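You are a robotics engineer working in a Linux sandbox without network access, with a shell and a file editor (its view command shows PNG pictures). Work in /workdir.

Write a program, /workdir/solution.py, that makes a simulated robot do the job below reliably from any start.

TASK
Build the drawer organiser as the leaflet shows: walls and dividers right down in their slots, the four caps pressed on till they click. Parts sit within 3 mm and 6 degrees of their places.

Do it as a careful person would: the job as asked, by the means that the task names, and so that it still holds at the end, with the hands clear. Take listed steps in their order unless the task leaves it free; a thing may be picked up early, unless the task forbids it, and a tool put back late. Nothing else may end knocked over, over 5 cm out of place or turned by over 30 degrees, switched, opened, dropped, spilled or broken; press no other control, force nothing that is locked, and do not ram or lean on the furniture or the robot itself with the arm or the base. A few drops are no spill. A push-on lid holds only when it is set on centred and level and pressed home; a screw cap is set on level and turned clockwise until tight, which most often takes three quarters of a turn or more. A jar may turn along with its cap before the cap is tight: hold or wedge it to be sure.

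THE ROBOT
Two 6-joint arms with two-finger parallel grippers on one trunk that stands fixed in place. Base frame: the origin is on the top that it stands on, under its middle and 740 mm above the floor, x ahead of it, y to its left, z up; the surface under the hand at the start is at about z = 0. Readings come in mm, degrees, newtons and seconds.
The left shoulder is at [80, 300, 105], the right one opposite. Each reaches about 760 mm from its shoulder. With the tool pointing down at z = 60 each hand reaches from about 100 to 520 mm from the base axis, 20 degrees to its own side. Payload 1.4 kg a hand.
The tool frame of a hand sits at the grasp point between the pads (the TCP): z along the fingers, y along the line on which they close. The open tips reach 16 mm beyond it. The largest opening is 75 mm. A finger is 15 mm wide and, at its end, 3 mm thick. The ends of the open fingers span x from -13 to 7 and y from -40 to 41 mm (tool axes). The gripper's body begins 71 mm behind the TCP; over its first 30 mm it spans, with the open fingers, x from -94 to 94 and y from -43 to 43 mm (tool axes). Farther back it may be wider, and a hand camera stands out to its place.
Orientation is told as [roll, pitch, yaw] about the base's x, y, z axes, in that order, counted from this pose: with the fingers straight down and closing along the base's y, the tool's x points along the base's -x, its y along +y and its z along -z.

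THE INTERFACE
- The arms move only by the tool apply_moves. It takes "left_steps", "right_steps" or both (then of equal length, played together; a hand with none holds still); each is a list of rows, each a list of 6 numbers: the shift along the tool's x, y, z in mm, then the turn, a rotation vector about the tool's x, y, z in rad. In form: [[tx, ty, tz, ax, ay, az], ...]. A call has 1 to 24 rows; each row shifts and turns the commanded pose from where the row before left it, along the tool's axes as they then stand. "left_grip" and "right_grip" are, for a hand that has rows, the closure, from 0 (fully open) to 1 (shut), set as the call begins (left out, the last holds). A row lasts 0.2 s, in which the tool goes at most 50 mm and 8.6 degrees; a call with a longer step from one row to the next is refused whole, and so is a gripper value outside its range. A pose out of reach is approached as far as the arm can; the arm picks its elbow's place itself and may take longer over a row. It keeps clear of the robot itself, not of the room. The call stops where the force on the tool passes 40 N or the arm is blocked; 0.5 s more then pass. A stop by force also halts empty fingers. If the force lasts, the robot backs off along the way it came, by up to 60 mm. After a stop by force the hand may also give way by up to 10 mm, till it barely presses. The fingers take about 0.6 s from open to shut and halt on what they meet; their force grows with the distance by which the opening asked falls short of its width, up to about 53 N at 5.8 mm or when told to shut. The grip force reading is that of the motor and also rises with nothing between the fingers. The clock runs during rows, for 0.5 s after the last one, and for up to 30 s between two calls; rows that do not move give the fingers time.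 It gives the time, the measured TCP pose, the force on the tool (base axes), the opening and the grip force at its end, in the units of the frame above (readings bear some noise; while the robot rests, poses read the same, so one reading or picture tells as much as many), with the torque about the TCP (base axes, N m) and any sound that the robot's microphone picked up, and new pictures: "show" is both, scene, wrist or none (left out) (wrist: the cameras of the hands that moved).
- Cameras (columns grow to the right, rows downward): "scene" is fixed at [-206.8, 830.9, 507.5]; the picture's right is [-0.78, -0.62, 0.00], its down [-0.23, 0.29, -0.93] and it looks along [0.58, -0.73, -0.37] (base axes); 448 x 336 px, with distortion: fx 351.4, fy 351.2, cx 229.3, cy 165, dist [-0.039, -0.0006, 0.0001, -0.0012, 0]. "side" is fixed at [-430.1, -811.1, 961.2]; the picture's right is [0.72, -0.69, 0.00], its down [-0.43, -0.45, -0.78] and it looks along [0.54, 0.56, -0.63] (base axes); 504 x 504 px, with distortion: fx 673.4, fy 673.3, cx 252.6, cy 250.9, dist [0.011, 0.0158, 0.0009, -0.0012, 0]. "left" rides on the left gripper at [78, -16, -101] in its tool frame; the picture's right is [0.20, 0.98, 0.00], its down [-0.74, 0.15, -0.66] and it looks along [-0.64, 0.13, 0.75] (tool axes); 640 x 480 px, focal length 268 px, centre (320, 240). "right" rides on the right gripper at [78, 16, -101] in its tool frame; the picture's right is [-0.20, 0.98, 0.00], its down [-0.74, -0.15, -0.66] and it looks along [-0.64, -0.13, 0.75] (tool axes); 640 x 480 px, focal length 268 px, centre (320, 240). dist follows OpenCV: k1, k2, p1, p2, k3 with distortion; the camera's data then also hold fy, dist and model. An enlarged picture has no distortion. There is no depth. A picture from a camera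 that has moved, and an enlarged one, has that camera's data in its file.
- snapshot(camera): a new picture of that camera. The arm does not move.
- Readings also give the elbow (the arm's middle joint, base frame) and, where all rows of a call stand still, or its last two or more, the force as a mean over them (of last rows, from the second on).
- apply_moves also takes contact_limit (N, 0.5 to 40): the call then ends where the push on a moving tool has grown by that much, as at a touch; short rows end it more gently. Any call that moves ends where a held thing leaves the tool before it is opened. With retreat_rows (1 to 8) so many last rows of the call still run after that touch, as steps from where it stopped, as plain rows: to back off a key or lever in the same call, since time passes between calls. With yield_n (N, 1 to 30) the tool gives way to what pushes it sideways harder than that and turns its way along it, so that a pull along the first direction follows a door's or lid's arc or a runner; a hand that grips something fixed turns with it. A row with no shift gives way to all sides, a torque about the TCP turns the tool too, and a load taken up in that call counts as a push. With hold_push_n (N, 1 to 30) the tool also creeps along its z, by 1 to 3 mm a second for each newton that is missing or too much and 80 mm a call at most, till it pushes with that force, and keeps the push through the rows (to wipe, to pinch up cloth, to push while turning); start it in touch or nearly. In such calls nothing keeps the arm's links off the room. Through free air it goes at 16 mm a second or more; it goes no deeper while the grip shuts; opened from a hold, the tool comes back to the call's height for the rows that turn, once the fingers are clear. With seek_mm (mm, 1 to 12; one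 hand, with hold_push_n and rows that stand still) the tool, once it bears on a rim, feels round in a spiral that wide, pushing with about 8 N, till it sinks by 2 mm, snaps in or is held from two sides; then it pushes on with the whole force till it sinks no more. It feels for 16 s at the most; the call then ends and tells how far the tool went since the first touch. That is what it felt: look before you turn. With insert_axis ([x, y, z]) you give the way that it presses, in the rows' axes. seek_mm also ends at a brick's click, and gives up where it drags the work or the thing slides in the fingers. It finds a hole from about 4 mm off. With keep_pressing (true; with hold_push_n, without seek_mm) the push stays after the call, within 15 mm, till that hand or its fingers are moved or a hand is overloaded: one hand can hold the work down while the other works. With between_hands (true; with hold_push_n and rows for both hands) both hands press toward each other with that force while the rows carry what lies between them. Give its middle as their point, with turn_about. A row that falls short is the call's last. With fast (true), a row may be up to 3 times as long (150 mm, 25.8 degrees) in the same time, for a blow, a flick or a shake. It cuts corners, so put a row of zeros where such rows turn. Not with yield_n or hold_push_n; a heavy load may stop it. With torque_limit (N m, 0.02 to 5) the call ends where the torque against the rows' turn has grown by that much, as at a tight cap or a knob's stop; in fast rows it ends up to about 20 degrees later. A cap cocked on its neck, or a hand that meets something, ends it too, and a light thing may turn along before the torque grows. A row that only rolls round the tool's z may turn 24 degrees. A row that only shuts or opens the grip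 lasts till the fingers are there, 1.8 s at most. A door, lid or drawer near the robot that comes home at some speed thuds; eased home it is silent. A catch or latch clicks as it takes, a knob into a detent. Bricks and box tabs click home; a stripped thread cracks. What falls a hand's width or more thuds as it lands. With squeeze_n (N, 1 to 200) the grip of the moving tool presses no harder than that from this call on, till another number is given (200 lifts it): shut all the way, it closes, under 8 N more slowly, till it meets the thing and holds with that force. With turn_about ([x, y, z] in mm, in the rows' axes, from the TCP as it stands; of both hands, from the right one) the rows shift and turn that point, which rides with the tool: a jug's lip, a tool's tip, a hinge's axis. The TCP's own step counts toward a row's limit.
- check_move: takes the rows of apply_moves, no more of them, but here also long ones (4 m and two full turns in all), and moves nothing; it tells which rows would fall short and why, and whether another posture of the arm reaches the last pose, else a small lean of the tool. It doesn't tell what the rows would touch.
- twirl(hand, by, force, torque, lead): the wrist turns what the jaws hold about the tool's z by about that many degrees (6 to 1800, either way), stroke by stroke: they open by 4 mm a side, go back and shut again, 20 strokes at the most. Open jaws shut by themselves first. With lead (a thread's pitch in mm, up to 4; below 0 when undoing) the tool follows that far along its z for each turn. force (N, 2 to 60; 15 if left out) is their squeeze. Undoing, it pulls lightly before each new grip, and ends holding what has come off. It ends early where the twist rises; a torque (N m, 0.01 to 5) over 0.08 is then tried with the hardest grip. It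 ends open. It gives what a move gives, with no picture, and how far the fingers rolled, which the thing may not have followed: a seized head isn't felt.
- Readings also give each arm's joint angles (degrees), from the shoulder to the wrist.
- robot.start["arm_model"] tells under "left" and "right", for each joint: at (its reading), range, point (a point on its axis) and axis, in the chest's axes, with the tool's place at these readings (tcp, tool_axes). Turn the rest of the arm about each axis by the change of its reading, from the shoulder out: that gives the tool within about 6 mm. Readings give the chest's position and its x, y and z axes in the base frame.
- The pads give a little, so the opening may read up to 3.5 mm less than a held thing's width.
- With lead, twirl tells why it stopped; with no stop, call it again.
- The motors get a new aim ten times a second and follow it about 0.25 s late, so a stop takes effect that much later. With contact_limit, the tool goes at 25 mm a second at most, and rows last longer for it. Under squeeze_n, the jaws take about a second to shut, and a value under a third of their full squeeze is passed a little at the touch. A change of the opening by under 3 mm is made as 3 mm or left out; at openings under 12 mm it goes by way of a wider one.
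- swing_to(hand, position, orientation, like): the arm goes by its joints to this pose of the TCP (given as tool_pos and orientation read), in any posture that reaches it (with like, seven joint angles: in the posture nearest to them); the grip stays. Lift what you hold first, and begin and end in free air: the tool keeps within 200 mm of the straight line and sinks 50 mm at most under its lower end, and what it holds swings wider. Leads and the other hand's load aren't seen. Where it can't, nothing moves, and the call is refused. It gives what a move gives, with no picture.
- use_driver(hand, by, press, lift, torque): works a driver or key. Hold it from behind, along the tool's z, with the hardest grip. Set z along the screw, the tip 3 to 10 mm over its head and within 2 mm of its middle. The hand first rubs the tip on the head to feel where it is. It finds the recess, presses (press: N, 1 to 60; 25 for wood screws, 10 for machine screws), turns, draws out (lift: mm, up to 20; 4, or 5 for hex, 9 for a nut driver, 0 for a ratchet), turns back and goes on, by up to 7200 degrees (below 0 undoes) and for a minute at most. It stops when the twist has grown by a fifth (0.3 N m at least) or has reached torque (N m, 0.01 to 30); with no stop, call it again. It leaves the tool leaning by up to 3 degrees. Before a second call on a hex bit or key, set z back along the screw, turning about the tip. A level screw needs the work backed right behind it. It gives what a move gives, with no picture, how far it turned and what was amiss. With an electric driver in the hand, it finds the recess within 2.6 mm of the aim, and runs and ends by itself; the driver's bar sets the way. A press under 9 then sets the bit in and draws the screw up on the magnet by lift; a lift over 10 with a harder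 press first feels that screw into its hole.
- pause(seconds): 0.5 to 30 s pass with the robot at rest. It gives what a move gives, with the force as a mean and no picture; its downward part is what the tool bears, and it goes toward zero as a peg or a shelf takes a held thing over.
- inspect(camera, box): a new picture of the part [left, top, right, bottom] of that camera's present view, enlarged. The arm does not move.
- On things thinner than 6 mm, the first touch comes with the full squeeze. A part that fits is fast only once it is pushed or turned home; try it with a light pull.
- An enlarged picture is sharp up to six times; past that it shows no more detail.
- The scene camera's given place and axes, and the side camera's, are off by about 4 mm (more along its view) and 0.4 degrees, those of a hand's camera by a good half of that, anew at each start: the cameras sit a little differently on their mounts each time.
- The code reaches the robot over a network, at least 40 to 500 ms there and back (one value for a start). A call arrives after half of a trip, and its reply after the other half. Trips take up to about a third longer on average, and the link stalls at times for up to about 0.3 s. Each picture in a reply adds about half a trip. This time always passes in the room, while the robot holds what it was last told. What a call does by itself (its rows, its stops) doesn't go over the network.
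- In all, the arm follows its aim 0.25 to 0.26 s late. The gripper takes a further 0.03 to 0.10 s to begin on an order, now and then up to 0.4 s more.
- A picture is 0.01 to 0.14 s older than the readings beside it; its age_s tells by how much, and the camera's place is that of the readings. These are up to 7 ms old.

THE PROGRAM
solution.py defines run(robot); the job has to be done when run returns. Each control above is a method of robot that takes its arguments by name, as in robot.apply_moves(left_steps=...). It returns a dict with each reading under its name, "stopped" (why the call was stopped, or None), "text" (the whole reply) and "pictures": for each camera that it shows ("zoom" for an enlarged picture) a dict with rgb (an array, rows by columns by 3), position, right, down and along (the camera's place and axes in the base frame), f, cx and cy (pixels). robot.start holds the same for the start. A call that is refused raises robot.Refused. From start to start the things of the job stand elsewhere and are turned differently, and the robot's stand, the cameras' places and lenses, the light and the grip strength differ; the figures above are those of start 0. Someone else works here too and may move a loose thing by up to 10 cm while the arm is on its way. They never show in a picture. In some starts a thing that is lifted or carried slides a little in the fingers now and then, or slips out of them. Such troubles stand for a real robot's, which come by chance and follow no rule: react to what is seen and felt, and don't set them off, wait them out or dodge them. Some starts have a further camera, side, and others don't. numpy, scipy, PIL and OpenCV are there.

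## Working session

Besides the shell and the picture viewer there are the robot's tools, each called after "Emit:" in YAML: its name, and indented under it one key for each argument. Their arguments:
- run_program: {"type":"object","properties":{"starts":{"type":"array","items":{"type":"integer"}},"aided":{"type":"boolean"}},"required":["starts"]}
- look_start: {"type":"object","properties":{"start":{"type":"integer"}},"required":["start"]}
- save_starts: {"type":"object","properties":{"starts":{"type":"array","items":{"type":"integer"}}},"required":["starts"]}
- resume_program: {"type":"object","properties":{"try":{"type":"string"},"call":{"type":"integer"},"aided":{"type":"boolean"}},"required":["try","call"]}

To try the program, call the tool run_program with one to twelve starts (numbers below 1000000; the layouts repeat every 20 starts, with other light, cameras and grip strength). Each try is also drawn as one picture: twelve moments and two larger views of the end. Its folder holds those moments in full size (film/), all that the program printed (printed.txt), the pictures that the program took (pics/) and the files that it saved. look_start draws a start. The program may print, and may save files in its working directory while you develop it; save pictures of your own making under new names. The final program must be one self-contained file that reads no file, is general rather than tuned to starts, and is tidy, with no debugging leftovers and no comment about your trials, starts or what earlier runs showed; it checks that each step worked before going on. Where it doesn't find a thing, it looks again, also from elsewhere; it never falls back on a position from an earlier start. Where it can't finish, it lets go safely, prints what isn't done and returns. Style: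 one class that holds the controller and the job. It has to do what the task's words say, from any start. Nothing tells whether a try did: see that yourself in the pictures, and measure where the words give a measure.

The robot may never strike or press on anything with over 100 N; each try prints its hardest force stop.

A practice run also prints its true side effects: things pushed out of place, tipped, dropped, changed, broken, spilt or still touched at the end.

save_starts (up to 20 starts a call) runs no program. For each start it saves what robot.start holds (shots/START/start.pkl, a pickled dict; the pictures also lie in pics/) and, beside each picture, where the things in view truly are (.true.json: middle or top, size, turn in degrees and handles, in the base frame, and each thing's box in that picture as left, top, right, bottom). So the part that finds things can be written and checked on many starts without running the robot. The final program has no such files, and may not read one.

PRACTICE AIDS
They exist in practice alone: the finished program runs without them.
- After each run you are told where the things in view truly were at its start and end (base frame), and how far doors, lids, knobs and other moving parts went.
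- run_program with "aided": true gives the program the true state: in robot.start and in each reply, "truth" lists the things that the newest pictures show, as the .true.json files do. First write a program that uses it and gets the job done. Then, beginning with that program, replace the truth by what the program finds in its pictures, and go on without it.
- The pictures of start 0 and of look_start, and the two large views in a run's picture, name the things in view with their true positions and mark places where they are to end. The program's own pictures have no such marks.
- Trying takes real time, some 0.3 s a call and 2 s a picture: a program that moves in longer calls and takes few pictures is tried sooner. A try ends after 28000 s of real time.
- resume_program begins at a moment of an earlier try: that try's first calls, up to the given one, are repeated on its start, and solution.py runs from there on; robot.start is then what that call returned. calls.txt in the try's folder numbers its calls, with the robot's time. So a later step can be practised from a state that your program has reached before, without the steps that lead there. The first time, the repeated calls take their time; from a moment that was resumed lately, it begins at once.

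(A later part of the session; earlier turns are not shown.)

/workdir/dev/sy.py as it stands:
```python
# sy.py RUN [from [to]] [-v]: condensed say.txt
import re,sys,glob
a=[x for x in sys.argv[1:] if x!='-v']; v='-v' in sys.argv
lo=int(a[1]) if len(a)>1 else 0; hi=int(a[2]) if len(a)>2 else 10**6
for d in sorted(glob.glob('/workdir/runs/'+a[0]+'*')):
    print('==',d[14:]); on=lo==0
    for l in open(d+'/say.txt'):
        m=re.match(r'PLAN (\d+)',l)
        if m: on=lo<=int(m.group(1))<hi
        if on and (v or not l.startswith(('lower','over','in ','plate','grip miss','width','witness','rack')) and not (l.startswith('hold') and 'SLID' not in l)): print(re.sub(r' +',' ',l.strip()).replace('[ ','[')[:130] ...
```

```bash
cd /workdir/dev; awk '$1>=300 && $1<=345' ../runs/036_start150/log.txt | cut -c1-170; grep -c 'left rows' ../runs/036_start150/log.txt; grep 'left rows' ../runs/036_start150/log.txt | tail -3 | cut -c1-220
```

```text
300 snapshot  taken
301 inspect  2.00 times; it has an f, cx and cy of its own
302 inspect  4.00 times; it has an f, cx and cy of its own
303 apply_moves right rows 2 pos [227.4, -215.6, 77.5] F [0.7, -0.4, 0.8] M [-0.01, 0.04, 0.0] w 23.4 J [26.0, -19.5, 0.0, 130.5, 57.7, 92.7, 13.2] right joints allow a t
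304 apply_moves right rows 6 pos [227.9, -216.4, 64.5] F [0.4, 0.2, 3.8] M [-0.03, 0.06, -0.01] w 23.4 J [25.8, -19.1, 0.0, 133.3, 54.4, 92.7, 13.1] right joints allow a 
305 apply_moves right rows 1 pos [228.1, -216.6, 64.6] F [-0.5, -0.2, 0.2] M [0.01, 0.0, 0.0] w 23.4 J [25.7, -19.1, 0.0, 133.2, 54.4, 92.7, 13.0] right joints allow a tu
306 apply_moves right rows 3 pos [228.0, -216.5, 64.6] F [0.5, 0.7, -0.2] M [0.01, 0.04, -0.02] w 36.6 J [25.8, -19.1, 0.0, 133.3, 54.4, 92.7, 13.1] right joints allow a 
307 apply_moves right rows 7 pos [228.7, -216.5, 101.7] F [0.0, -0.9, -0.1] M [0.02, 0.0, -0.04] w 36.6 J [25.7, -19.7, 0.0, 125.2, 63.2, 92.7, 13.0] right joints allow a
308 apply_moves left rows 24 pos [188.2, 480.8, 214.3] F [0.9, 1.1, 1.7] M [-0.03, 0.0, -0.08] w 0.0 J [-54.6, -25.3, 0.0, 105.6, 69.5, 90.0, -0.1] left joints allow a tu
309 apply_moves left rows 2 pos [188.0, 480.9, 214.3] F [1.0, -0.6, 0.4] M [-0.02, -0.01, -0.06] w 0.0 J [-54.7, -25.2, 0.0, 105.6, 69.5, 89.9, -0.1] left joints allow a 
310 apply_moves right rows 17 pos [441.4, -34.7, 132.6] F [-0.9, -1.0, 0.3] M [-0.01, -0.02, 0.03] w 0.0 J [28.0, 15.8, 0.0, 93.3, 30.0, 71.4, 2.6] right joints allow a t
311 inspect  1.86 times; it has an f, cx and cy of its own
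312 apply_moves right rows 20 pos [394.9, 13.0, 129.2] F [-0.2, -1.1, 0.1] M [0.03, -0.04, 0.04] w 0.0 J [49.3, 27.0, 0.0, 72.4, 65.1, 121.6, 91.1] right joints allow a t
313 inspect  2.29 times; it has an f, cx and cy of its own
314 apply_moves right rows 16 pos [491.8, -32.4, 141.0] F [-6.0, -0.8, -1.5] M [0.06, -0.05, -0.02] w 0.0 J [17.6, 39.8, 0.0, 59.8, 62.8, 58.2, 81.2] right joints allow a
315 inspect  2.58 times; it has an f, cx and cy of its own
316 apply_moves right rows 7 pos [450.8, -62.4, 117.7] F [2.3, 1.1, 1.0] M [0.03, 0.0, -0.03] w 0.0 J [19.4, 33.2, 0.0, 69.1, 64.4, 69.8, 63.5] right joints allow a turn 
317 inspect  2.11 times; it has an f, cx and cy of its own
318 apply_moves right rows 16 pos [401.1, 39.8, 153.5] F [1.9, 3.5, 1.2] M [0.0, 0.06, 0.03] w 0.0 J [53.8, 30.0, 0.0, 65.5, 67.9, 130.2, 102.2] right joints allow a turn
319 inspect  2.50 times; it has an f, cx and cy of its own
320 apply_moves right rows 16 pos [397.6, -38.5, 118.6] F [-0.1, 0.9, 0.4] M [-0.03, -0.02, 0.0] w 0.0 J [32.2, 7.9, 0.0, 105.0, 27.6, 82.5, 27.2] right joints allow a tu
321 inspect  2.42 times; it has an f, cx and cy of its own
322 apply_moves right rows 7 pos [453.4, -62.3, 119.4] F [-0.9, 0.2, -0.3] M [-0.02, 0.0, 0.01] w 0.0 J [24.3, 15.8, 0.0, 95.9, 28.6, 73.8, 11.4] right joints allow a tur
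323 inspect  1.74 times; it has an f, cx and cy of its own
324 apply_moves right rows 13 pos [453.4, 29.5, 129.7] F [-0.7, -0.9, -1.3] M [0.02, 0.01, 0.0] w 0.0 J [36.7, 25.4, 0.0, 79.8, 39.6, 94.0, 68.6] right joints allow a tur
325 inspect  1.95 times; it has an f, cx and cy of its own
326 apply_moves right rows 16 pos [520.4, -130.7, 162.5] F [-0.4, 0.2, -0.3] M [-0.01, 0.01, 0.01] w 0.0 J [3.2, 41.0, 0.0, 56.9, 73.0, 48.5, 87.8] right joints allow a t
327 inspect  3.20 times; it has an f, cx and cy of its own
328 apply_moves right rows 8 pos [459.0, -66.5, 115.2] F [-0.4, -0.1, -0.3] M [0.01, -0.01, -0.01] w 0.0 J [14.9, 36.7, 0.0, 68.8, 68.2, 59.1, 82.2] right joints allow a 
329 inspect  2.29 times; it has an f, cx and cy of its own
330 apply_moves right rows 20 pos [393.3, 21.9, 122.0] F [0.6, 0.5, -0.7] M [-0.02, 0.03, 0.03] w 0.0 J [39.2, 19.1, 0.0, 88.3, 36.5, 78.7, 8.2] right joints allow a turn
331 inspect  2.11 times; it has an f, cx and cy of its own
332 apply_moves right rows 18 pos [443.0, -25.7, 153.9] F [0.7, 1.3, 0.9] M [-0.02, 0.02, -0.02] w 0.0 J [32.0, 4.8, 0.0, 110.8, 12.2, 66.4, -66.6] right joints allow a t
333 inspect  1.70 times; it has an f, cx and cy of its own
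334 apply_moves right rows 7 pos [430.9, -30.9, 142.3] F [-1.0, -1.3, -0.3] M [-0.01, 0.02, -0.03] w 0.0 J [34.9, 5.7, 0.0, 107.6, 24.0, 72.5, -84.0] right joints allow a
335 inspect  2.22 times; it has an f, cx and cy of its own
336 apply_moves right rows 17 pos [427.9, 83.3, 133.6] F [-0.9, -1.9, -0.7] M [0.02, -0.02, -0.02] w 0.0 J [60.2, 48.0, 0.0, 48.1, 65.9, 124.0, -78.2] right joints allow 
337 inspect  1.90 times; it has an f, cx and cy of its own
338 apply_moves right rows 14 pos [326.9, 79.2, 121.8] F [1.1, 1.2, 0.4] M [0.0, -0.01, 0.01] w 0.0 J [67.4, 42.7, 0.0, 53.3, 71.3, 123.5, -13.3] right joints allow a tur
339 inspect  2.50 times; it has an f, cx and cy of its own
340 apply_moves right rows 10 pos [425.2, 3.6, 137.5] F [2.0, 1.8, 0.3] M [-0.03, -0.01, -0.04] w 0.0 J [50.1, 34.2, 0.0, 62.8, 59.7, 115.2, -21.2] right joints allow a t
341 inspect  2.11 times; it has an f, cx and cy of its own
342 apply_moves right rows 18 pos [496.1, -8.0, 135.5] F [-1.4, -0.1, -0.2] M [0.01, -0.01, -0.01] w 0.0 J [27.9, 42.5, 0.0, 47.7, 70.8, 56.7, -91.5] right joints allow a
343 inspect  2.05 times; it has an f, cx and cy of its own
344 apply_moves right rows 24 pos [452.8, -23.5, 127.6] F [-3.3, -1.8, -2.4] M [0.02, -0.01, 0.07] w 0.0 J [29.4, 44.9, 0.0, 42.4, 76.4, 81.0, 30.5] right joints allow a 
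345 apply_moves right rows 16 pos [493.9, -11.7, 128.9] F [2.2, 0.6, 0.6] M [-0.01, 0.02, 0.03] w 0.0 J [30.4, 46.9, 0.0, 38.9, 79.9, 94.9, 99.5] right joints allow a tur
139
298 apply_moves left rows 2 pos [328.4, -82.2, 117.9] F [-0.3, 0.0, -0.6] M [0.05, 0.0, 0.01] w 0.0 J [38.9, 34.8, 0.0, 73.8, 50.3, 33.9, -21.8] left joints allow a turn about the tool's z of: [90.0, -140.0]
308 apply_moves left rows 24 pos [188.2, 480.8, 214.3] F [0.9, 1.1, 1.7] M [-0.03, 0.0, -0.08] w 0.0 J [-54.6, -25.3, 0.0, 105.6, 69.5, 90.0, -0.1] left joints allow a turn about the tool's z of: [130.0, -130.0]
309 apply_moves left rows 2 pos [188.0, 480.9, 214.3] F [1.0, -0.6, 0.4] M [-0.02, -0.01, -0.06] w 0.0 J [-54.7, -25.2, 0.0, 105.6, 69.5, 89.9, -0.1] left joints allow a turn about the tool's z of: [130.0, -130.0]
```

```bash
cd /workdir/dev; cat src/c_vision.py
```

```text
# ---------------------------------------------------------------------------------------------
# Matching shapes to pictures

FINGER_HULL = np.array([(x, thickness * outer, z) for outer in (0, 1) for x, z, thickness in (
    (5.5, 16, 3), (-7, 16, 3), (6.5, -10, 8), (-31, -10, 8), (-45, -25, 13), (6.5, -52, 24),
    (-70, -52, 24), (6.5, -68, 27))])


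def make_view(picture, camera, hand, opening, tint=None):
    """A hand camera's picture. free masks the gripper out; between does so for what it holds.
    tint is the table's chroma in this camera."""
    image = cv2.GaussianBlur(np.float32(picture["rgb"]), (0, 0), .8)
    view = Record(image=image, focal=picture["f"], pose=CAMERA[hand], hand=hand, tint=tint,
                  distances=None, gold=None,
                  centre=np.array([picture["cx"], picture["cy"]]) - .5,
                  free=np.zeros(image.shape[:2], np.uint8))
    zoom = view.focal / 268
    view.free[2:-2, 2:-2] = 1
    near, far = (project(view, (FINGER_HULL + [0, opening / 2, 0]) * [1, side * SIDE[hand], 1])[0]
                 for side in (-1, 1))
    body = np.array(square(225, 100, 0, 0, 200))[:, :2] * zoom + view.centre
    for outline in (body, near, far):
        view.between = view.free.copy()
        hull = cv2.convexHull(np.int32(outline))
        cv2.fillPoly(view.free, [hull], 0)
        cv2.polylines(view.free, [hull], True, 0, int(4 + 6 * zoom))
    view.pose = camera
    return view


def mask_out(view, spheres, limit):
    """Masks the spheres that are nearer than limit."""
    pixels, depths = project(view, spheres[:, :3])
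    for pixel, depth, radius in zip(pixels, depths, spheres[:, 3]):
        if 1.5 * radius < depth < limit and norm(pixel - view.centre) < 3 * view.focal:
            for mask in (view.free, view.between):
                cv2.circle(mask, np.int32(pixel).tolist(), int((radius + 1) * view.focal / depth), 0, -1)


def of_held(view):
    return Record(**{**vars(view), "free": view.between, "distances": None, "gold": None})


def project(view, points):
    local = (points - view.pose[:3, 3]) @ view.pose[:3, :3]
    depth = np.maximum(local[..., 2], 1)
    return local[..., :2] / depth[..., None] * view.focal + view.centre, depth


def on_level(view, pixels, z):
    """Where the rays through these pixels meet the level z."""
    flat = (np.asarray(pixels, float) - view.centre) / view.focal
    rays = np.concatenate([flat, np.ones_like(flat[..., :1])], -1) @ view.pose[:3, :3].T
    return view.pose[:3, 3] + rays * (z - view.pose[2, 3]) / np.minimum(rays[..., 2:], -1e-3)


def pixel_index(view, columns, rows):
    height, width = view.free.shape
    return (np.clip(rows + .5, 0, height - 1).astype(np.int32) * width
            + np.clip(columns + .5, 0, width - 1).astype(np.int32))


def look_up(view, layer, points):
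    pixels = project(view, points)[0]
    return layer.ravel()[pixel_index(view, pixels[..., 0], pixels[..., 1])]


def edge_distances(view):
    """For eight directions, each pixel's distance to the next edge that runs that way."""
    if view.distances is None:
        dx, dy = (cv2.Sobel(view.image, cv2.CV_32F, *order) / 8 for order in ((1, 0), (0, 1)))
        xx, xy, yy = (cv2.GaussianBlur((a * b).sum(2), (0, 0), .7)
                      for a, b in ((dx, dx), (dx, dy), (dy, dy)))
        across, size = np.arctan2(2 * xy, xx - yy) / 2, np.hypot(2 * xy, xx - yy) ** .5
        crest = cv2.Canny(np.int16(100 * size * np.cos(across)), np.int16(100 * size * np.sin(across)),
                          1, 1, L2gradient=True) > 0
        contrast = size / (view.image.mean(2) + 30)
        crest &= (contrast > max(.015, 2.5 * np.median(contrast))) & (view.free > 0)
        way = across / np.pi * 8 + 4
        view.distances = np.stack([np.uint8(np.minimum(255, 4 * cv2.distanceTransform(
            np.uint8(~(crest & (np.abs((way - k + 4) % 8 - 4) < 1))), cv2.DIST_L2, 3)))
            for k in range(8)]).ravel()
    return view.distances


def support(views, shape, poses, slack):
    """For each pose, the share of the shape's edges that lie within about slack mm of an edge."""
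    points, directions, shows = sight_table(shape)
    hits = count = 0
    for view in views:
        local = np.float32(inverse(view.pose) @ poses)
        eye = inverse(local)[:, :3, 3] - shape.middle
        seen = shows[(eye @ COMPASS.T).argmax(1)]
        which, point = np.nonzero(seen)
        x, y, z = ((local[:, k, :3] @ points.T + local[:, k, 3:])[seen] for k in range(3))
        dx, dy, dz = ((local[:, k, :3] @ directions.T)[seen] for k in range(3))
        z = np.maximum(z, 1)
        x, y, focal = x / z, y / z, float(view.focal)
        way = np.rint(np.arctan2(dy - y * dz, dx - x * dz) * (8 / np.pi)).astype(np.int32) & 7
        index = pixel_index(view, x * focal + float(view.centre[0]), y * focal + float(view.centre[1]))
        miss = edge_distances(view)[way * view.free.size + index] / np.maximum(5, 4 * slack * focal / z)
        free = view.free.ravel()[index]
        hits = hits + np.bincount(which, free / (1 + miss * miss), len(poses))
        count = count + np.bincount(which, .15 + .85 * free, len(poses))
    return hits / count


def climb(score, poses, middle, spread, slack, keep=12, brood=60, rounds=6):
    """Improves the best poses by random steps that shrink; returns them, best first."""
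    random = np.random.default_rng(0)
    poses = poses[np.argsort(-score(poses, slack))[:keep]]
    for shrink in .62 ** np.arange(rounds):
        steps = random.normal(size=(len(poses), brood, spread.shape[1])) @ spread.T * shrink
        steps[:, 0] = 0
        centres = pose(position=carry(poses, middle[None]))
        trials = (centres @ twist(steps.reshape(-1, 6)).reshape(-1, brood, 4, 4)
                  @ inverse(centres) @ poses[:, None])
        scores = score(trials.reshape(-1, 4, 4), slack * shrink).reshape(-1, brood)
        poses, scores = trials[np.arange(len(poses)), scores.argmax(1)], scores.max(1)
    order = np.argsort(-scores)
    return poses[order], scores[order]


def visible_edges(view, shape, T, others=()):
    """Indices of the shape's edge points that the view shows."""
    points = carry(T, shape.points)
    index = np.flatnonzero(look_up(view, view.free, points))
    eye = view.pose[None, :3, 3]
    index = index[in_sight(shape, index, carry(inverse(T), eye))]
    for other, where in others:
        back = inverse(where)
        index = index[~blocked(carry(back, eye), carry(back, points[index]), other.boxes)]
    return index


def edge_offsets(view, pixels, normals, reach):
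    """Looks along each normal for edges; returns their offsets and how clear they are."""
    steps = np.arange(-reach - 2, reach + 3)
    along = np.c_[normals[:, 1], -normals[:, 0]][:, None, None] * np.arange(-2, 3)[:, None]
    grid = np.float32(pixels[:, None, None] + steps[:, None, None] * normals[:, None, None] + along)
    patch = cv2.remap(view.image, grid.reshape(len(pixels), -1, 2), None, cv2.INTER_LINEAR,
                      borderMode=cv2.BORDER_REPLICATE).reshape(len(pixels), -1, 5, 3)
    profile = patch.mean(2)
    slope = norm(profile[:, 2:] - profile[:, :-2]) / 2
    before, here, after = slope[:, :-2], slope[:, 1:-1], slope[:, 2:]
    peak = np.clip((before - after) / (2 * np.minimum(before - 2 * here + after, -1e-6)), -.5, .5)
    slant = norm(patch[:, 2:-2, 4] - patch[:, 2:-2, 0]) / 4
    contrast = np.maximum(here - 1.5 * slant, 0) / (profile[:, 2:-2].mean(2) + 30)
    clear = contrast ** 2 / (contrast ** 2 + .02 ** 2)
    return steps[2:-2] + peak, np.where((here > before) & (here >= after), clear, 0)


def refine(views, shape, T, spread, others=(), reaches=(6, 4, 3, 2, 2)):
    """Fits the pose to the edges; spread's columns are the expected twists about its middle."""
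    start, middle = T, middle_of(shape, T)
    state = np.zeros(spread.shape[1])
    shown = [(view, visible_edges(view, shape, T, others)) for view in views]
    for reach in reaches:
        information, pull, hits, count = np.zeros((6, 6)), np.zeros(6), 0, 0
        for view, index in shown:
            if len(index) < 3:
                continue
            points = carry(T, shape.points[index])
            pixels, depth = project(view, points)
            along = project(view, points + .1 * shape.directions[index] @ T[:3, :3].T)[0] - pixels
            normals = np.c_[-along[:, 1], along[:, 0]] / (norm(along)[:, None] + 1e-9)
            offsets, weights = edge_offsets(view, pixels, normals, reach)
            near = 1 / (1 + (offsets / (.35 * reach)) ** 2)
            best = np.arange(len(index)), (weights * near).argmax(1)
            offsets, weights, near = offsets[best], weights[best], near[best]
            planes = np.c_[normals * view.focal, -(normals * (pixels - view.centre)).sum(1)]
            rows = planes @ view.pose[:3, :3].T / depth[:, None]
            rows = np.c_[rows, np.cross(points - middle - spread[:3] @ state, rows)]
            # The points of one edge share an error of about 0.1 mm.
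            trust, owners = weights * near ** 2, shape.owners[index]
            trust /= 1 + np.bincount(owners, trust)[owners] * (.1 * view.focal / depth) ** 2
            information += rows.T @ (rows * trust[:, None])
            pull += rows.T @ (trust * offsets)
            hits += (weights * (np.abs(offsets) < 1.2)).sum()
            count += len(index)
        state += np.linalg.solve(spread.T @ information @ spread + np.eye(len(state)),
                                 spread.T @ pull - state)
        T = twist(spread @ state, middle) @ start
    return Record(pose=T, quality=hits / max(count, 1), count=count, information=information,
                  strain=norm(state))


def locate(views, shape, T, spread, others=()):
    """Like refine, after a search over all of the spread."""
    middle = middle_of(shape, T)
    size = norm(norm(spread[:3])) + .6 * shape.radius * norm(norm(spread[3:]))
    steps = np.random.default_rng(0).normal(size=(int(np.clip(300 * size, 300, 4000)), spread.shape[1]))
    poses, _ = climb(lambda poses, slack: support(views, shape, poses, slack),
                     twist(steps @ spread.T, middle) @ T, shape.middle, spread / 2, size / 4,
                     rounds=5 if size < 6 else 8)
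    fits = [refine(views, shape, start, spread, others) for start in (T, poses[0])]
    return max(fits, key=lambda fit: fit.quality)


def doubts(x, y, z, roll, pitch, yaw, frame=EYE):
    """A spread from the doubts, in mm and degrees, along and about the axes of frame."""
    return block_diag(frame[:3, :3], frame[:3, :3] * RAD) * [x, y, z, roll, pitch, yaw]


def chroma(view):
    """Log brightness, blueness and greenness."""
    red, green, blue = np.moveaxis(np.log(view.image + 8), 2, 0)
    return np.dstack([green, blue - red, 2 * green - red - blue])


def table_colours(view):
    ground = on_level(view, np.dstack(np.meshgrid(range(0, 640, 4), range(0, 480, 4))), 0)
    return chroma(view)[::4, ::4][(view.free[::4, ::4] > 0)
                                  & (np.abs(ground[..., :2] - [350, 0]) < [250, 500]).all(-1)]


def goldness(view):
    _, blue, green = np.moveaxis(chroma(view) - view.tint, 2, 0)
    gold = np.float32(np.clip((green - blue / 2 - .15) / .45, 0, 1))
    return cv2.morphologyEx(gold, cv2.MORPH_CLOSE, cv2.getStructuringElement(cv2.MORPH_ELLIPSE, (7, 7)))


def showing(view, kind):
    """The view in which this kind is matched: caps are glossy, so only their colour is used."""
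    if kind != "cap":
        return view
    if view.gold is None:
        view.gold = Record(**{**vars(view), "image": np.dstack([100 + 20 * goldness(view)] * 3),
                              "distances": None})
    view.gold.pose = view.pose
    return view.gold


def cover(views, layers, points, poses):
    """For each pose, the mean of the views' layers where the points fall."""
    points = carry(np.float32(poses), np.float32(points))
    return np.mean([look_up(view, layer, points).mean(-1) for view, layer in zip(views, layers)], 0)


def soften(view, mask, blur):
    """The mask as a smooth layer that is undecided where the view shows nothing."""
    return cv2.GaussianBlur(np.float32(np.where(view.free, mask, .5)), (0, 0), blur)
```

```bash
cd /workdir/dev; for s in 144 146 154 147; do echo == $s; grep -n -B4 -A2 -E 'FAILED|LOST|UNSEATED|HIGH|NUDGE|LAY|STOP|NO PLATE|rack again' ../runs/036_start$s/say.txt | grep -v -E '^[0-9]+-(lower|over|push|tip)' | cut -c1-150 | sed 's/  */ /g' | head -60; done
```

```text
== 144
183-witness [0.8] [ 55.4 230.8 47. ]
184-plate left 0.67 653 1 [-0.4 0.9 -0. ]
185-plate right 0.81 607 1 [ 0.4 -0.4 0. ]
186-hold 2 0.30 0.85 298 mv 17.84 SLID [ 4.2 0.2 -3.7 0.3 6.9 -0.3]
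187:FAILED 490
188-PLAN 490 long divider held [283. 155. 9.] -> [0. 0.] right put 4.14 t23 cpu86
189-witness [-0.3] [ 35.4 208.7 43.7]
--
273-seat post 0.00 0.00 0 [0.]
274-seat post 0.80 0.79 262 [0.]
275-seat post 0.80 0.80 221 [-0.]
276-seat short wall 0.34 0.74 244 [ 9.7 12.1]
277:HIGH short wall
279-plate right 0.88 1027 1 [ 0.2 0.1 -0. ]
--
303-in 669 [-0.8 0.3 1.8]
306:NO PLATE right 0.13 784
308-[685] heard: snap
--
393-PLAN 815 cap loose [414. 182. 19.] -> [123. 88.] left put 5.94 t36 cpu111
394-sight cap left q 0.86 49 [-0.9 1.8 -1.2 -0. 1. -0.3]
395-grip miss [-0.5 -0.7 -0.2]
396-width 25.50
397:FAILED 825
398:rack again 0.25 0.53 780 [ -1.6 -13.6 -0.4]
399-rack still 0.00 0
400-examine cap [413. 183.1 18.4] q 0.60 mg 110.80 col 0.88 tilt 5.99
== 146
126-witness [0.5] [125.5 160.4 53.2]
127-plate right 0.85 370 1 [ 0.1 -0.2 -0. ]
128-hold 1 0.41 0.90 83 mv 11.52 SLID [-2.3 1.3 -9.1 -0.2 1.4 -0.1]
129:FAILED 385
130-PLAN 385 short wall held [ 293. -393. 8.] -> [123. 0.] right put 3.98 t19 cpu76
131-witness [0.6] [-290.2 35.4 94.8]
--
179-witness [-0.3] [ 72.7 186.1 56.5]
180-plate left 0.86 345 1 [-0.7 0. -0.1]
181-plate right 0.80 371 1 [ 0.1 -0. 0.3]
182-hold 2 0.30 0.76 259 mv 18.55 SLID [ 8.6 0.2 2.1 0.3 5.5 -0.1]
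183:FAILED 473
184-PLAN 473 long wall held [297. 158. 9.] -> [ 0. 88.] right put 4.10 t23 cpu82
185-witness [-0.1] [ 32. 227.7 75.9]
== 154
9-examine cap [466.9 258.9 20.2] q 0.84 mg 139.68 col 0.89 tilt 1.75
10-examine cap [469.5 134.6 20. ] q 0.91 mg 105.17 col 0.89 tilt 0.68
11-examine cap [467.9 196.5 19.4] q 0.80 mg 112.55 col 0.87 tilt 0.61
13:NUDGE 168.11 [-27.6 35.1 0. ]
14-plate left 0.90 299 1 [ 17.1 -15.1 2.4]
15-plate right 0.91 211 1 [ 0.2 -0.2 -0. ]
--
80-in 302 [ 0.7 -0.1 7.6]
82-in 304 [-0.5 1.1 7.5]
83:FAILED 306
84-PLAN 306 post held [384. 57. 20.] -> [123. 88.] right put 4.49 t14 cpu55
85-witness [0.6] [ 10.9 253.4 85.9]
--
199-rack still 0.00 0
200-rack still 0.57 2463
201-examine short wall [ 283. -395.7 36.5] q 0.85 mg 61.10 col 1.03 tilt 0.20
203:NUDGE 171.31 [-39.3 22.9 0. ]
204-plate left 0.78 740 1 [10.1 -2.4 -0.3]
205-plate right 0.85 915 1 [-1.1 -0.6 0.2]
--
421-in 901 [ 2.1 -1.5 8.7]
423-in 904 [ 0.1 -1.3 8.5]
424:FAILED 906
425-PLAN 906 cap held [435. 20. 7.] -> [123. 88.] right set down 7.84 t40 cpu113
426-witness [2.2] [ 32.3 399.4 130.8]
== 147
346-witness [0.8] [ 13.7 -200.9 144.4]
347-hold 2 0.83 0.85 62 mv 0.05 [-0.6 -0.4 -0.3 -0.1 0.3 -0. ]
348-PLAN 775 cap loose [240. 69. 8.] -> [-123. 88.] right put 2.53 t35 cpu102
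349-sight cap right q 0.02 50 [ 0.1 -0.2 -0. -0. -0. 0. ]
350:FAILED 779
351-rack still 0.61 102
352-rack still 0.32 250
--
373-rack still 0.74 108
374-rack still 0.00 0
375-examine cap [525. 195.9 7. ] q 0.84 mg 86.47 col 0.88 tilt 41.65
377:NUDGE 18.09 [-30.3 -0.7 0. ]
378-rack still 0.56 250
379-rack still 0.29 17
380-examine cap [504.2 197.2 7.2] q 0.84 mg 94.08 col 0.92 tilt 41.46
382:NUDGE 18.09 [-40.4 0.7 0. ]
383-rack still 0.58 353
384-rack still 0.00 0
--
386-rack still 0.65 327
387-rack still 0.00 0
388-examine cap [474.1 203.3 8.1] q 0.78 mg 88.89 col 0.84 tilt 43.26
390:NUDGE 18.09 [-23.7 0. 0. ]
391-rack still 0.67 501
392-rack still 0.00 0
--
394-rack still 0.75 360
395-rack still 0.00 0
396-examine cap [464.2 202.2 7.8] q 0.80 mg 127.71 col 0.88 tilt 42.99
398:NUDGE 18.09 [26.6 -2.2 0. ]
399-rack still 0.58 278
400-rack still 0.00 0
--
405-rack still 0.44 244
406-rack still 0.00 0
407-examine cap [488.7 200.2 7.2] q 0.63 mg 64.78 col 0.83 tilt 43.90
409:NUDGE 18.09 [-32.7 6.2 0. ]
410-rack still 0.60 345
411-rack still 0.10 171
412-examine cap [456.3 206.1 8.2] q 0.70 mg 65.86 col 0.84 tilt 42.24
414:NUDGE 18.09 [-21.7 -1.6 0. ]
415-rack still 0.67 406
416-rack still 0.00 0
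417-examine cap [441.3 205.9 8.3] q 0.78 mg 90.03 col 0.82 tilt 41.83
419:NUDGE 18.09 [-44.3 -2.8 0. ]
420-rack still 0.57 529
421-rack still 0.00 0
422-examine cap [403.5 205.7 8.4] q 0.70 mg 61.69 col 0.86 tilt 42.25
424:NUDGE 18.09 [-35.6 -1.4 0. ]
425-rack still 0.42 805
426-rack still 0.06 32
427-examine cap [386.3 203.1 7.9] q 0.81 mg 62.24 col 0.83 tilt 42.64
429:NUDGE 18.09 [30.6 -0.6 0. ]
430-rack still 0.57 542
431-rack still 0.00 0
432-examine cap [418.6 201.5 7.9] q 0.71 mg 65.12 col 0.82 tilt 41.62
434:NUDGE 18.09 [-39.2 1.5 0. ]
435-rack still 0.58 552
436-rack still 0.00 0
437-examine cap [399.4 204.9 7.4] q 0.69 mg 57.67 col 0.88 tilt 42.31
```

```bash
cd /workdir/dev; python3 sy.py 036_start147 700 1200 | grep -v '^rack' | cut -c1-120; sed -n 1,40p top.py; ls ../runs/036_start147 | grep ck_
```

```text
== 036_start147
PLAN 726 cap loose [494. 366. 17.] -> [123. -88.] left put 3.34 t33 cpu93
sight cap left q 0.91 48 [-0.9 -1.6 0. -1.1 1.6 0. ]
PLAN 733 cap held [493. 365. 17.] -> [123. -88.] left put 1.99 t33 cpu94
tip left 14.59 1.37
push left 18 [-0.5 -1.9 -3.3] [2.4 -2.4 17.4]
[753] heard: snap
push left 27 [-2.1 -1.2 -7.4] [-3. 1.8 22.2]
PLAN 755 cap loose [463. 321. 18.] -> [-123. 88.] left set down 9.12 t34 cpu98
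sight cap left q 0.96 50 [-0.8 -1.3 0.3 -0.3 0.1 0.2]
PLAN 766 cap held [463. 319. 18.] -> [-123. 88.] left set down 7.01 t34 cpu101
PLAN 775 cap loose [240. 69. 8.] -> [-123. 88.] right put 2.53 t35 cpu102
sight cap right q 0.02 50 [0.1 -0.2 -0. -0. -0. 0. ]
FAILED 779
examine cap [240.8 51.4 34.8] q 0.07 mg 1.55 col 0.31 tilt 123.38
examine cap [280.3 -0.4 8.7] q 0.85 mg 95.64 col 0.87 tilt 42.41
PLAN 830 cap loose [280. -0. 9.] -> [-123. 88.] left put 4.32 t37 cpu105
sight cap left q 0.94 51 [-0.9 0.5 0.8 -1.8 1.9 -0.5]
PLAN 841 cap held [279. 0. 9.] -> [-123. 88.] left put 2.12 t37 cpu106
hold 2 0.64 0.82 74 mv 1.38 SLID [-0.4 -1. 0.3 0.4 3.2 -0.1]
tip right 11.36 2.45
[867] heard: snap
push right 18 [-1.5 -0.9 -3.6] [-2. -2.4 14.9]
examine cap [525. 195.9 7. ] q 0.84 mg 86.47 col 0.88 tilt 41.65
tip left 20.69 4.98
NUDGE 18.09 [-30.3 -0.7 0. ]
examine cap [504.2 197.2 7.2] q 0.84 mg 94.08 col 0.92 tilt 41.46
tip left 16.23 3.02
NUDGE 18.09 [-40.4 0.7 0. ]
examine cap [474.1 203.8 8.3] q 0.56 mg 51.15 col 0.86 tilt 42.37
examine cap [474.1 203.3 8.1] q 0.78 mg 88.89 col 0.84 tilt 43.26
tip left 14.00 2.20
NUDGE 18.09 [-23.7 0. 0. ]
examine cap [464.3 201.6 8.2] q 0.66 mg 54.73 col 0.89 tilt 42.67
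examine cap [464.2 202.2 7.8] q 0.80 mg 127.71 col 0.88 tilt 42.99
tip left 12.29 2.29
NUDGE 18.09 [26.6 -2.2 0. ]
examine cap [488.8 201.1 7. ] q 0.45 mg 44.56 col 0.78 tilt 44.37
examine cap [488.9 200.9 7.6] q 0.64 mg 57.97 col 0.81 tilt 41.83
examine cap [488.7 200.2 7.2] q 0.63 mg 64.78 col 0.83 tilt 43.90
tip left 15.65 1.04
NUDGE 18.09 [-32.7 6.2 0. ]
examine cap [456.3 206.1 8.2] q 0.70 mg 65.86 col 0.84 tilt 42.24
tip left 13.37 2.55
NUDGE 18.09 [-21.7 -1.6 0. ]
examine cap [441.3 205.9 8.3] q 0.78 mg 90.03 col 0.82 tilt 41.83
tip left 12.97 2.57
NUDGE 18.09 [-44.3 -2.8 0. ]
examine cap [403.5 205.7 8.4] q 0.70 mg 61.69 col 0.86 tilt 42.25
tip left 11.99 2.34
NUDGE 18.09 [-35.6 -1.4 0. ]
examine cap [386.3 203.1 7.9] q 0.81 mg 62.24 col 0.83 tilt 42.64
tip left 10.38 2.57
NUDGE 18.09 [30.6 -0.6 0. ]
examine cap [418.6 201.5 7.9] q 0.71 mg 65.12 col 0.82 tilt 41.62
tip left 12.45 2.02
NUDGE 18.09 [-39.2 1.5 0. ]
examine cap [399.4 204.9 7.4] q 0.69 mg 57.67 col 0.88 tilt 42.31
tip left 11.91 2.48
NUDGE 18.09 [-37.7 1.6 0. ]
examine cap [371.3 206.5 7.6] q 0.76 mg 47.25 col 0.86 tilt 43.00
tip left 11.07 1.24
NUDGE 18.09 [-20.9 0.6 0. ]
examine cap [357.8 206.7 8.4] q 0.75 mg 56.04 col 0.81 tilt 41.44
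tip left 10.69 1.46
NUDGE 18.09 [-25.6 -3.1 0. ]
examine cap [342.7 205.2 6. ] q 0.53 mg 28.04 col 0.66 tilt 49.21
examine cap [343.3 206.9 8.2] q 0.82 mg 53.56 col 0.86 tilt 41.77
tip left 10.72 2.32
NUDGE 18.09 [-42.7 0.8 0. ]
examine cap [311.1 207.1 7.9] q 0.75 mg 86.27 col 0.88 tilt 42.81
tip left 19.42 0.26
NUDGE 18.09 [-34.8 -28.4 0. ]
examine cap [283.1 199.4 8.7] q 0.76 mg 96.14 col 0.85 tilt 42.37
PLAN 1093 cap loose [283. 199. 9.] -> [123. 88.] left put 8.04 t47 cpu144
sight cap left q 0.83 79 [0.6 -0.2 -0. -0.4 -1.5 -1.9]
PLAN 1104 cap held [284. 199. 9.] -> [123. 88.] left put 2.95 t47 cpu144
tip left 10.09 1.72
push left 18 [-2.5 -1.9 -2.3] [1.9 0.9 16.3]
[1129] heard: snap
push left 27 [-3.4 -1.6 -4.6] [0.3 0.6 23.9]
seat long wall 0.88 0.82 173 [-0.2 -0.2]
seat long wall 0.83 0.84 323 [-0.1 -0.1]
seat long divider 0.87 0.86 352 [0. -0.1]
seat short wall 0.93 0.94 85 [0. 0.]
seat short wall 0.82 0.83 225 [-0.1 -0.1]
seat cross divider 0.90 0.88 202 [-0.1 0. ]
seat cross divider 0.92 0.92 259 [0.2 -0. ]
seat cross divider 0.94 0.92 293 [0.2 -0.3]
seat post 0.84 0.82 226 [1.2]
seat post 0.78 0.76 185 [0.5]
seat post 0.00 0.00 0 [0.]
seat post 0.63 0.65 172 [0.6]
seat cap 0.75 0.75 86 [0.3]
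seat cap 0.80 0.83 128 [0.1]
seat cap 0.00 0.00 0 [0.]
seat cap 0.82 0.76 107 [-0.3]
seat post 0.70 0.79 131 [0.2]
seat cap 0.58 0.75 98 [1.5]
checkpoint end 1145 t48 cpu149
# top view of a builder's world
from mock import *
def top(b,k=1.0,extra=()):
    W,H=int(1300*k),int(750*k); img=np.full((H,W,3),255,np.uint8)
    def px(p): return np.int32(np.c_[(650-p[:,1])*k,(780-p[:,0])*k])
    pieces=[(b.assembly,b.bottom(),(200,100,0)),(ROBOT,EYE,(0,0,0))]+[(s,T,(0,120,120)) for s,T in b.racks]+[(s,T,(160,160,160)) for s,T in b.fixtures]+[(p.shape,p.pose,(0,0,220) if p.kind=='cap' else (0,130,0)) for p in b.parts if p.state=='loose']+list(extra)
    for s,T,c in pieces:
        for box in s.solids: cv2.polylines(img,[cv2.convexHull(px(carry(T,corners_of(box))))],True,c,1)
    return img
if __name__=='__main__': cv2.imwrite('m.png',top(from_ck(sys.argv[1])))
ck_capcap.pkl
ck_crosider.pkl
ck_end.pkl
ck_longider.pkl
ck_longwall.pkl
ck_postpost.pkl
```

```bash
cd /workdir/dev; sed -n '100,135p;268,285p;296,312p;388,412p' ../runs/036_start144/say.txt | cut -c1-150 | sed 's/  */ /g'; grep -n 'PLAN.*short wall' ../runs/036_start144/say.txt
```

```text
PLAN 343 long wall loose [192. 154. 10.] -> [ 0. -88.] right put 1.63 t17 cpu80
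sight long wall right q 0.77 190 [-0.4 -0.6 1.1 -0.4 -0.5 -0.2]
grip miss [-0.6 -0.6 0.6]
width 5.20
PLAN 350 long wall held [191. 154. 11.] -> [ 0. -88.] right put 0.98 t17 cpu81
plate right 0.86 389 1 [ 0.1 -0.3 -0.1]
hold 1 0.83 0.83 82 mv 0.48 [ 0. 0.2 0.1 -0. -0.1 0.2]
over [-0.3 -2.1 58.5 -0.3 -2.2 58.1]
in 356 [ 0.8 0.2 42.8 0.8 0.1 44.5]
lower 356 [ 0.8 0.2 42.8 0.8 0.1 44.5] 0
lower 357 [ 1.5 0.6 30.7 1.5 0.5 33.2] 0
over [ 0.4 0.4 32.2 0.4 0.5 32.3]
in 364 [ 1.6 0.1 15.8 1.6 0.3 17.9]
lower 364 [ 1.6 0.1 15.8 1.6 0.3 17.9] 0
lower 365 [2.2 0.1 4.6 2.2 0.6 7.1] 0
lower 366 [ 0.8 0.1 -0.3 0.8 0.4 0.6] 0
PLAN 369 short wall loose [ 229. -415. 10.] -> [123. 0.] right put 1.41 t18 cpu81
sight short wall right q 0.84 133 [ 0. 0.2 -0.1 0.2 0.1 0.1]
grip miss [-0.2 0.2 0.3]
width 5.20
PLAN 376 short wall held [ 229. -414. 10.] -> [123. 0.] right put 0.87 t18 cpu82
plate right 0.87 478 1 [-0.4 0.2 0.1]
hold 1 0.92 0.92 70 mv 1.02 [-0.1 0.3 0. 0.1 0.1 -0. ]
over [-0.3 -3.1 59.8 -0.3 -2.6 60.1]
in 387 [-2. 0.5 45.6 -2. -0. 44.7]
lower 387 [-2. 0.5 45.6 -2. -0. 44.7] 0
lower 388 [-1.8 0.2 35.5 -1.8 -0.4 34.5] 0
over [ 0.4 -0.2 31.1 0.4 -0. 31.3]
in 393 [-1.1 0.7 18.9 -1.1 0.9 18.8]
lower 393 [-1.1 0.7 18.9 -1.1 0.9 18.8] 0
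lower 394 [-1.5 1.1 9. -1.5 1. 8.9] 0
lower 395 [-1.2 1. 0.3 -1.2 0.5 0.1] 0
PLAN 398 long wall loose [238. 154. 9.] -> [ 0. 88.] right put 1.59 t20 cpu82
sight long wall right q 0.83 201 [-0.5 0.9 0.1 0.1 0. -0.1]
grip miss [-0.9 -0.2 -0.4]
width 5.20
seat short wall 0.00 0.00 0 [0. 0.]
seat cross divider 0.88 0.86 303 [0.2 0.1]
seat cross divider 0.89 0.88 303 [0.1 0.2]
seat cross divider 0.90 0.91 303 [ 0.1 -0.5]
seat post 0.00 0.00 0 [0.]
seat post 0.00 0.00 0 [0.]
seat post 0.80 0.79 262 [0.]
seat post 0.80 0.80 221 [-0.]
seat short wall 0.34 0.74 244 [ 9.7 12.1]
HIGH short wall
tip right 8.87 1.33
plate right 0.88 1027 1 [ 0.2 0.1 -0. ]
push right 8 [-4.9 0.6 -9.4] [-1. -0.9 -0.2]
push right 15 [ -6.1 0.6 -14.3] [ 0.4 -0.5 2.5]
seat post 0.56 0.72 260 [-0.9]
seat post 0.70 0.73 254 [1.1]
checkpoint capcap 628 t29 cpu96
PLAN 628 cap loose [423. -3. 9.] -> [-123. -88.] right put 3.33 t29 cpu96
over [ 0.8 -0. 11.1]
in 651 [-0.1 3.2 8.3]
witness [1.4] [-20.9 208.3 51.9]
plate left 0.83 640 1 [ 0. -0.3 -0.1]
plate right 0.90 586 1 [0.1 0.4 0.1]
hold 2 0.70 0.75 71 mv 0.90 [-0.2 0. 0.1 -0. -0.3 0.1]
over [-0.5 -0.4 9.4]
in 669 [-0.8 0.3 1.8]
lower 669 [-0.8 0.3 1.8] 0
tip right 14.73 1.08
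NO PLATE right 0.13 784
push right 18 [-0.5 -1.8 -4.4] [ 2.7 0.8 18.7]
[685] heard: snap
push right 27 [-1.7 -2.8 -8.8] [ 0. 0.8 24.6]
plate left 0.84 1304 1 [-0.8 -0.3 0. ]
plate right 0.85 1438 1 [ 0.2 -0.1 0.1]
seat long wall 0.87 0.87 291 [-0.3 0. ]
seat cap 0.68 0.66 118 [0.4]
seat cap 0.00 0.13 20 [37.3]
seat cap 0.69 0.91 35 [-1.4]
seat post 0.54 0.82 141 [1.]
seat cap 0.48 0.76 93 [-0.1]
PLAN 815 cap loose [414. 182. 19.] -> [123. 88.] left put 5.94 t36 cpu111
sight cap left q 0.86 49 [-0.9 1.8 -1.2 -0. 1. -0.3]
grip miss [-0.5 -0.7 -0.2]
width 25.50
FAILED 825
rack again 0.25 0.53 780 [ -1.6 -13.6 -0.4]
rack still 0.00 0
examine cap [413. 183.1 18.4] q 0.60 mg 110.80 col 0.88 tilt 5.99
rack still 0.62 741
rack still 0.00 0
examine cap [412.8 183.8 18.6] q 0.88 mg 122.70 col 0.88 tilt 0.50
PLAN 839 cap loose [413. 184. 18.] -> [123. 88.] left put 6.36 t37 cpu114
sight cap left q 0.90 49 [-0.3 2.3 0.6 -1.2 0.4 -0.3]
grip miss [-0.3 0.2 -0.4]
width 22.90
PLAN 846 cap held [412. 186. 19.] -> [123. 88.] left put 2.54 t37 cpu115
witness [0.7] [-118.6 -123.2 161.2]
plate right 0.84 1186 1 [0.4 0.7 0.1]
plate left 0.92 404 1 [0.5 0. 0.1]
hold 2 0.51 0.86 89 mv 5.07 SLID [-1.5 -0.2 3.3 -0.5 -1.5 0.4]
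85:PLAN 319 short wall loose [ 226. -367.   10.] -> [-123.    0.] right put 2.22 t16 cpu79
89:PLAN 327 short wall held [ 225. -367.   10.] -> [-123.    0.] right put 1.53 t16 cpu80
116:PLAN 369 short wall loose [ 229. -415.   10.] -> [123.   0.] right put 1.41 t18 cpu81
120:PLAN 376 short wall held [ 229. -414.   10.] -> [123.   0.] right put 0.87 t18 cpu82
```

```bash
cd /workdir/dev; sed -n '62,95p;190,206p;395,450p' ../runs/036_start154/say.txt | grep -v '^seat' | cut -c1-130 | sed 's/  */ /g'; ls ../runs/036_start144 | grep noplate
```

```text
hold 2 0.69 0.72 230 mv 1.24 [-1.1 -0.7 0.2 0.2 -0.7 1. ]
over [ 0.2 0.2 12.5]
in 261 [2.3 0.5 8.3]
over [ 1.3 -0.3 12.1]
in 268 [1.9 0.2 8.4]
witness [0.6] [ 86.2 327. 90.4]
plate left 0.78 495 1 [-0.5 -0.4 -0.3]
plate right 0.63 319 1 [0.7 0.5 0.2]
hold 2 0.59 0.58 238 mv 0.02 [-0.9 -0.2 0.3 0.1 -0.5 0. ]
over [ 0.2 0.5 13. ]
in 281 [2. 0.6 8.2]
over [-0.2 1.3 12.3]
in 288 [2.6 2. 8.2]
witness [0.8] [ 76.9 335. 107.7]
plate left 0.83 333 1 [-0.4 -0.9 -0.1]
plate right 0.66 317 1 [0.8 1.3 0. ]
hold 2 0.59 0.62 233 mv 0.32 [ 0. -0.3 0.5 0.3 0.5 -0.1]
over [ 0.4 0.1 11.9]
in 302 [ 0.7 -0.1 7.6]
over [-2. 0.9 11.5]
in 304 [-0.5 1.1 7.5]
FAILED 306
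PLAN 306 post held [384. 57. 20.] -> [123. 88.] right put 4.49 t14 cpu55
witness [0.6] [ 10.9 253.4 85.9]
plate left 0.79 207 1 [-0.5 -1. 0. ]
plate right 0.65 314 1 [0.2 1.3 0.1]
hold 2 0.58 0.60 210 mv 1.12 [-0.4 -0.3 -0.3 0.3 -0.6 0.4]
over [ 0.3 -0.1 13.2]
in 321 [1.1 0.2 7.7]
over [-1.2 -0.9 12.7]
in 326 [-0.5 -1.6 0.1]
lower 326 [-0.5 -1.6 0.1] 0
plate left 0.75 668 1 [-0. -0.1 0. ]
plate right 0.78 456 1 [-0.2 0.2 0. ]
plate left 0.76 844 1 [-0.2 0.4 -0. ]
plate right 0.82 914 1 [-0.6 -0.2 -0. ]
rack still 0.00 0
rack still 0.57 2463
examine short wall [ 283. -395.7 36.5] q 0.85 mg 61.10 col 1.03 tilt 0.20
tip right 16.19 0.99
NUDGE 171.31 [-39.3 22.9 0. ]
plate left 0.78 740 1 [10.1 -2.4 -0.3]
plate right 0.85 915 1 [-1.1 -0.6 0.2]
rack still 0.00 0
PLAN 838 cap loose [435. 19. 7.] -> [123. 88.] right put 4.25 t37 cpu106
sight cap right q 0.97 21 [-0. 0.8 -0.7 -4.7 0.5 -0.7]
grip miss [ 0.3 0.2 -0.4]
width 23.30
PLAN 851 cap held [435. 20. 7.] -> [123. 88.] right put 2.77 t38 cpu107
witness [-0.1] [-187.7 44.2 55.1]
plate left 0.77 964 1 [1.4 2.3 0.3]
plate right 0.52 561 1 [-0.5 -1.3 -0.3]
hold 2 0.35 0.68 79 mv 1.82 SLID [ 0.2 0.2 -2.2 0.3 -0.8 -0. ]
over [-0. 0.3 11. ]
in 864 [ 2. -1.9 8.1]
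over [ 1.7 0.2 11.3]
in 868 [ 2.9 -0.6 7.6]
witness [0.8] [-203.1 130.3 91.1]
plate left 0.78 1210 1 [-0.1 -0. -0.1]
plate right 0.48 566 1 [ 0. 0.7 -0.2]
hold 2 0.56 0.67 75 mv 0.76 [ 0.2 0.1 -0.2 -0.1 0.3 0. ]
over [ 0. 0.5 10.8]
in 882 [ 1.9 -1.5 8.2]
over [-0.5 1. 10.3]
in 887 [0.1 1.2 3.5]
witness [0.2] [-216.5 113.2 59.1]
plate left 0.75 947 1 [ 0.2 -0.1 0.1]
plate right 0.53 566 1 [ 0.2 -0.1 -0.2]
hold 2 0.58 0.63 69 mv 0.50 [ 0.2 0.1 -0.4 0.1 -0.4 -0.1]
over [-0.3 -0.2 11.8]
in 901 [ 2.1 -1.5 8.7]
over [-2. 1.1 11.7]
in 904 [ 0.1 -1.3 8.5]
FAILED 906
PLAN 906 cap held [435. 20. 7.] -> [123. 88.] right set down 7.84 t40 cpu113
witness [2.2] [ 32.3 399.4 130.8]
hold 2 0.86 0.89 38 mv 0.13 [-0.1 -0.2 0.6 -0.1 0. -0.1]
plate left 0.82 1155 1 [-1.3 -0.6 0.3]
plate right 0.81 1254 1 [ 0.3 0.4 -0.2]
PLAN 928 cap loose [ 230. -169. 8.] -> [123. 88.] right put 2.45 t42 cpu116
sight cap right q 0.94 50 [ 1. 0.1 -0.3 -0.3 -0.9 0.4]
grip miss [-0.4 0.1 -0.7]
width 23.10
PLAN 936 cap held [ 231. -169. 8.] -> [123. 88.] right put 2.00 t42 cpu116
witness [-0.1] [ 66.9 217.8 53.7]
o0676_noplate.jpg
```

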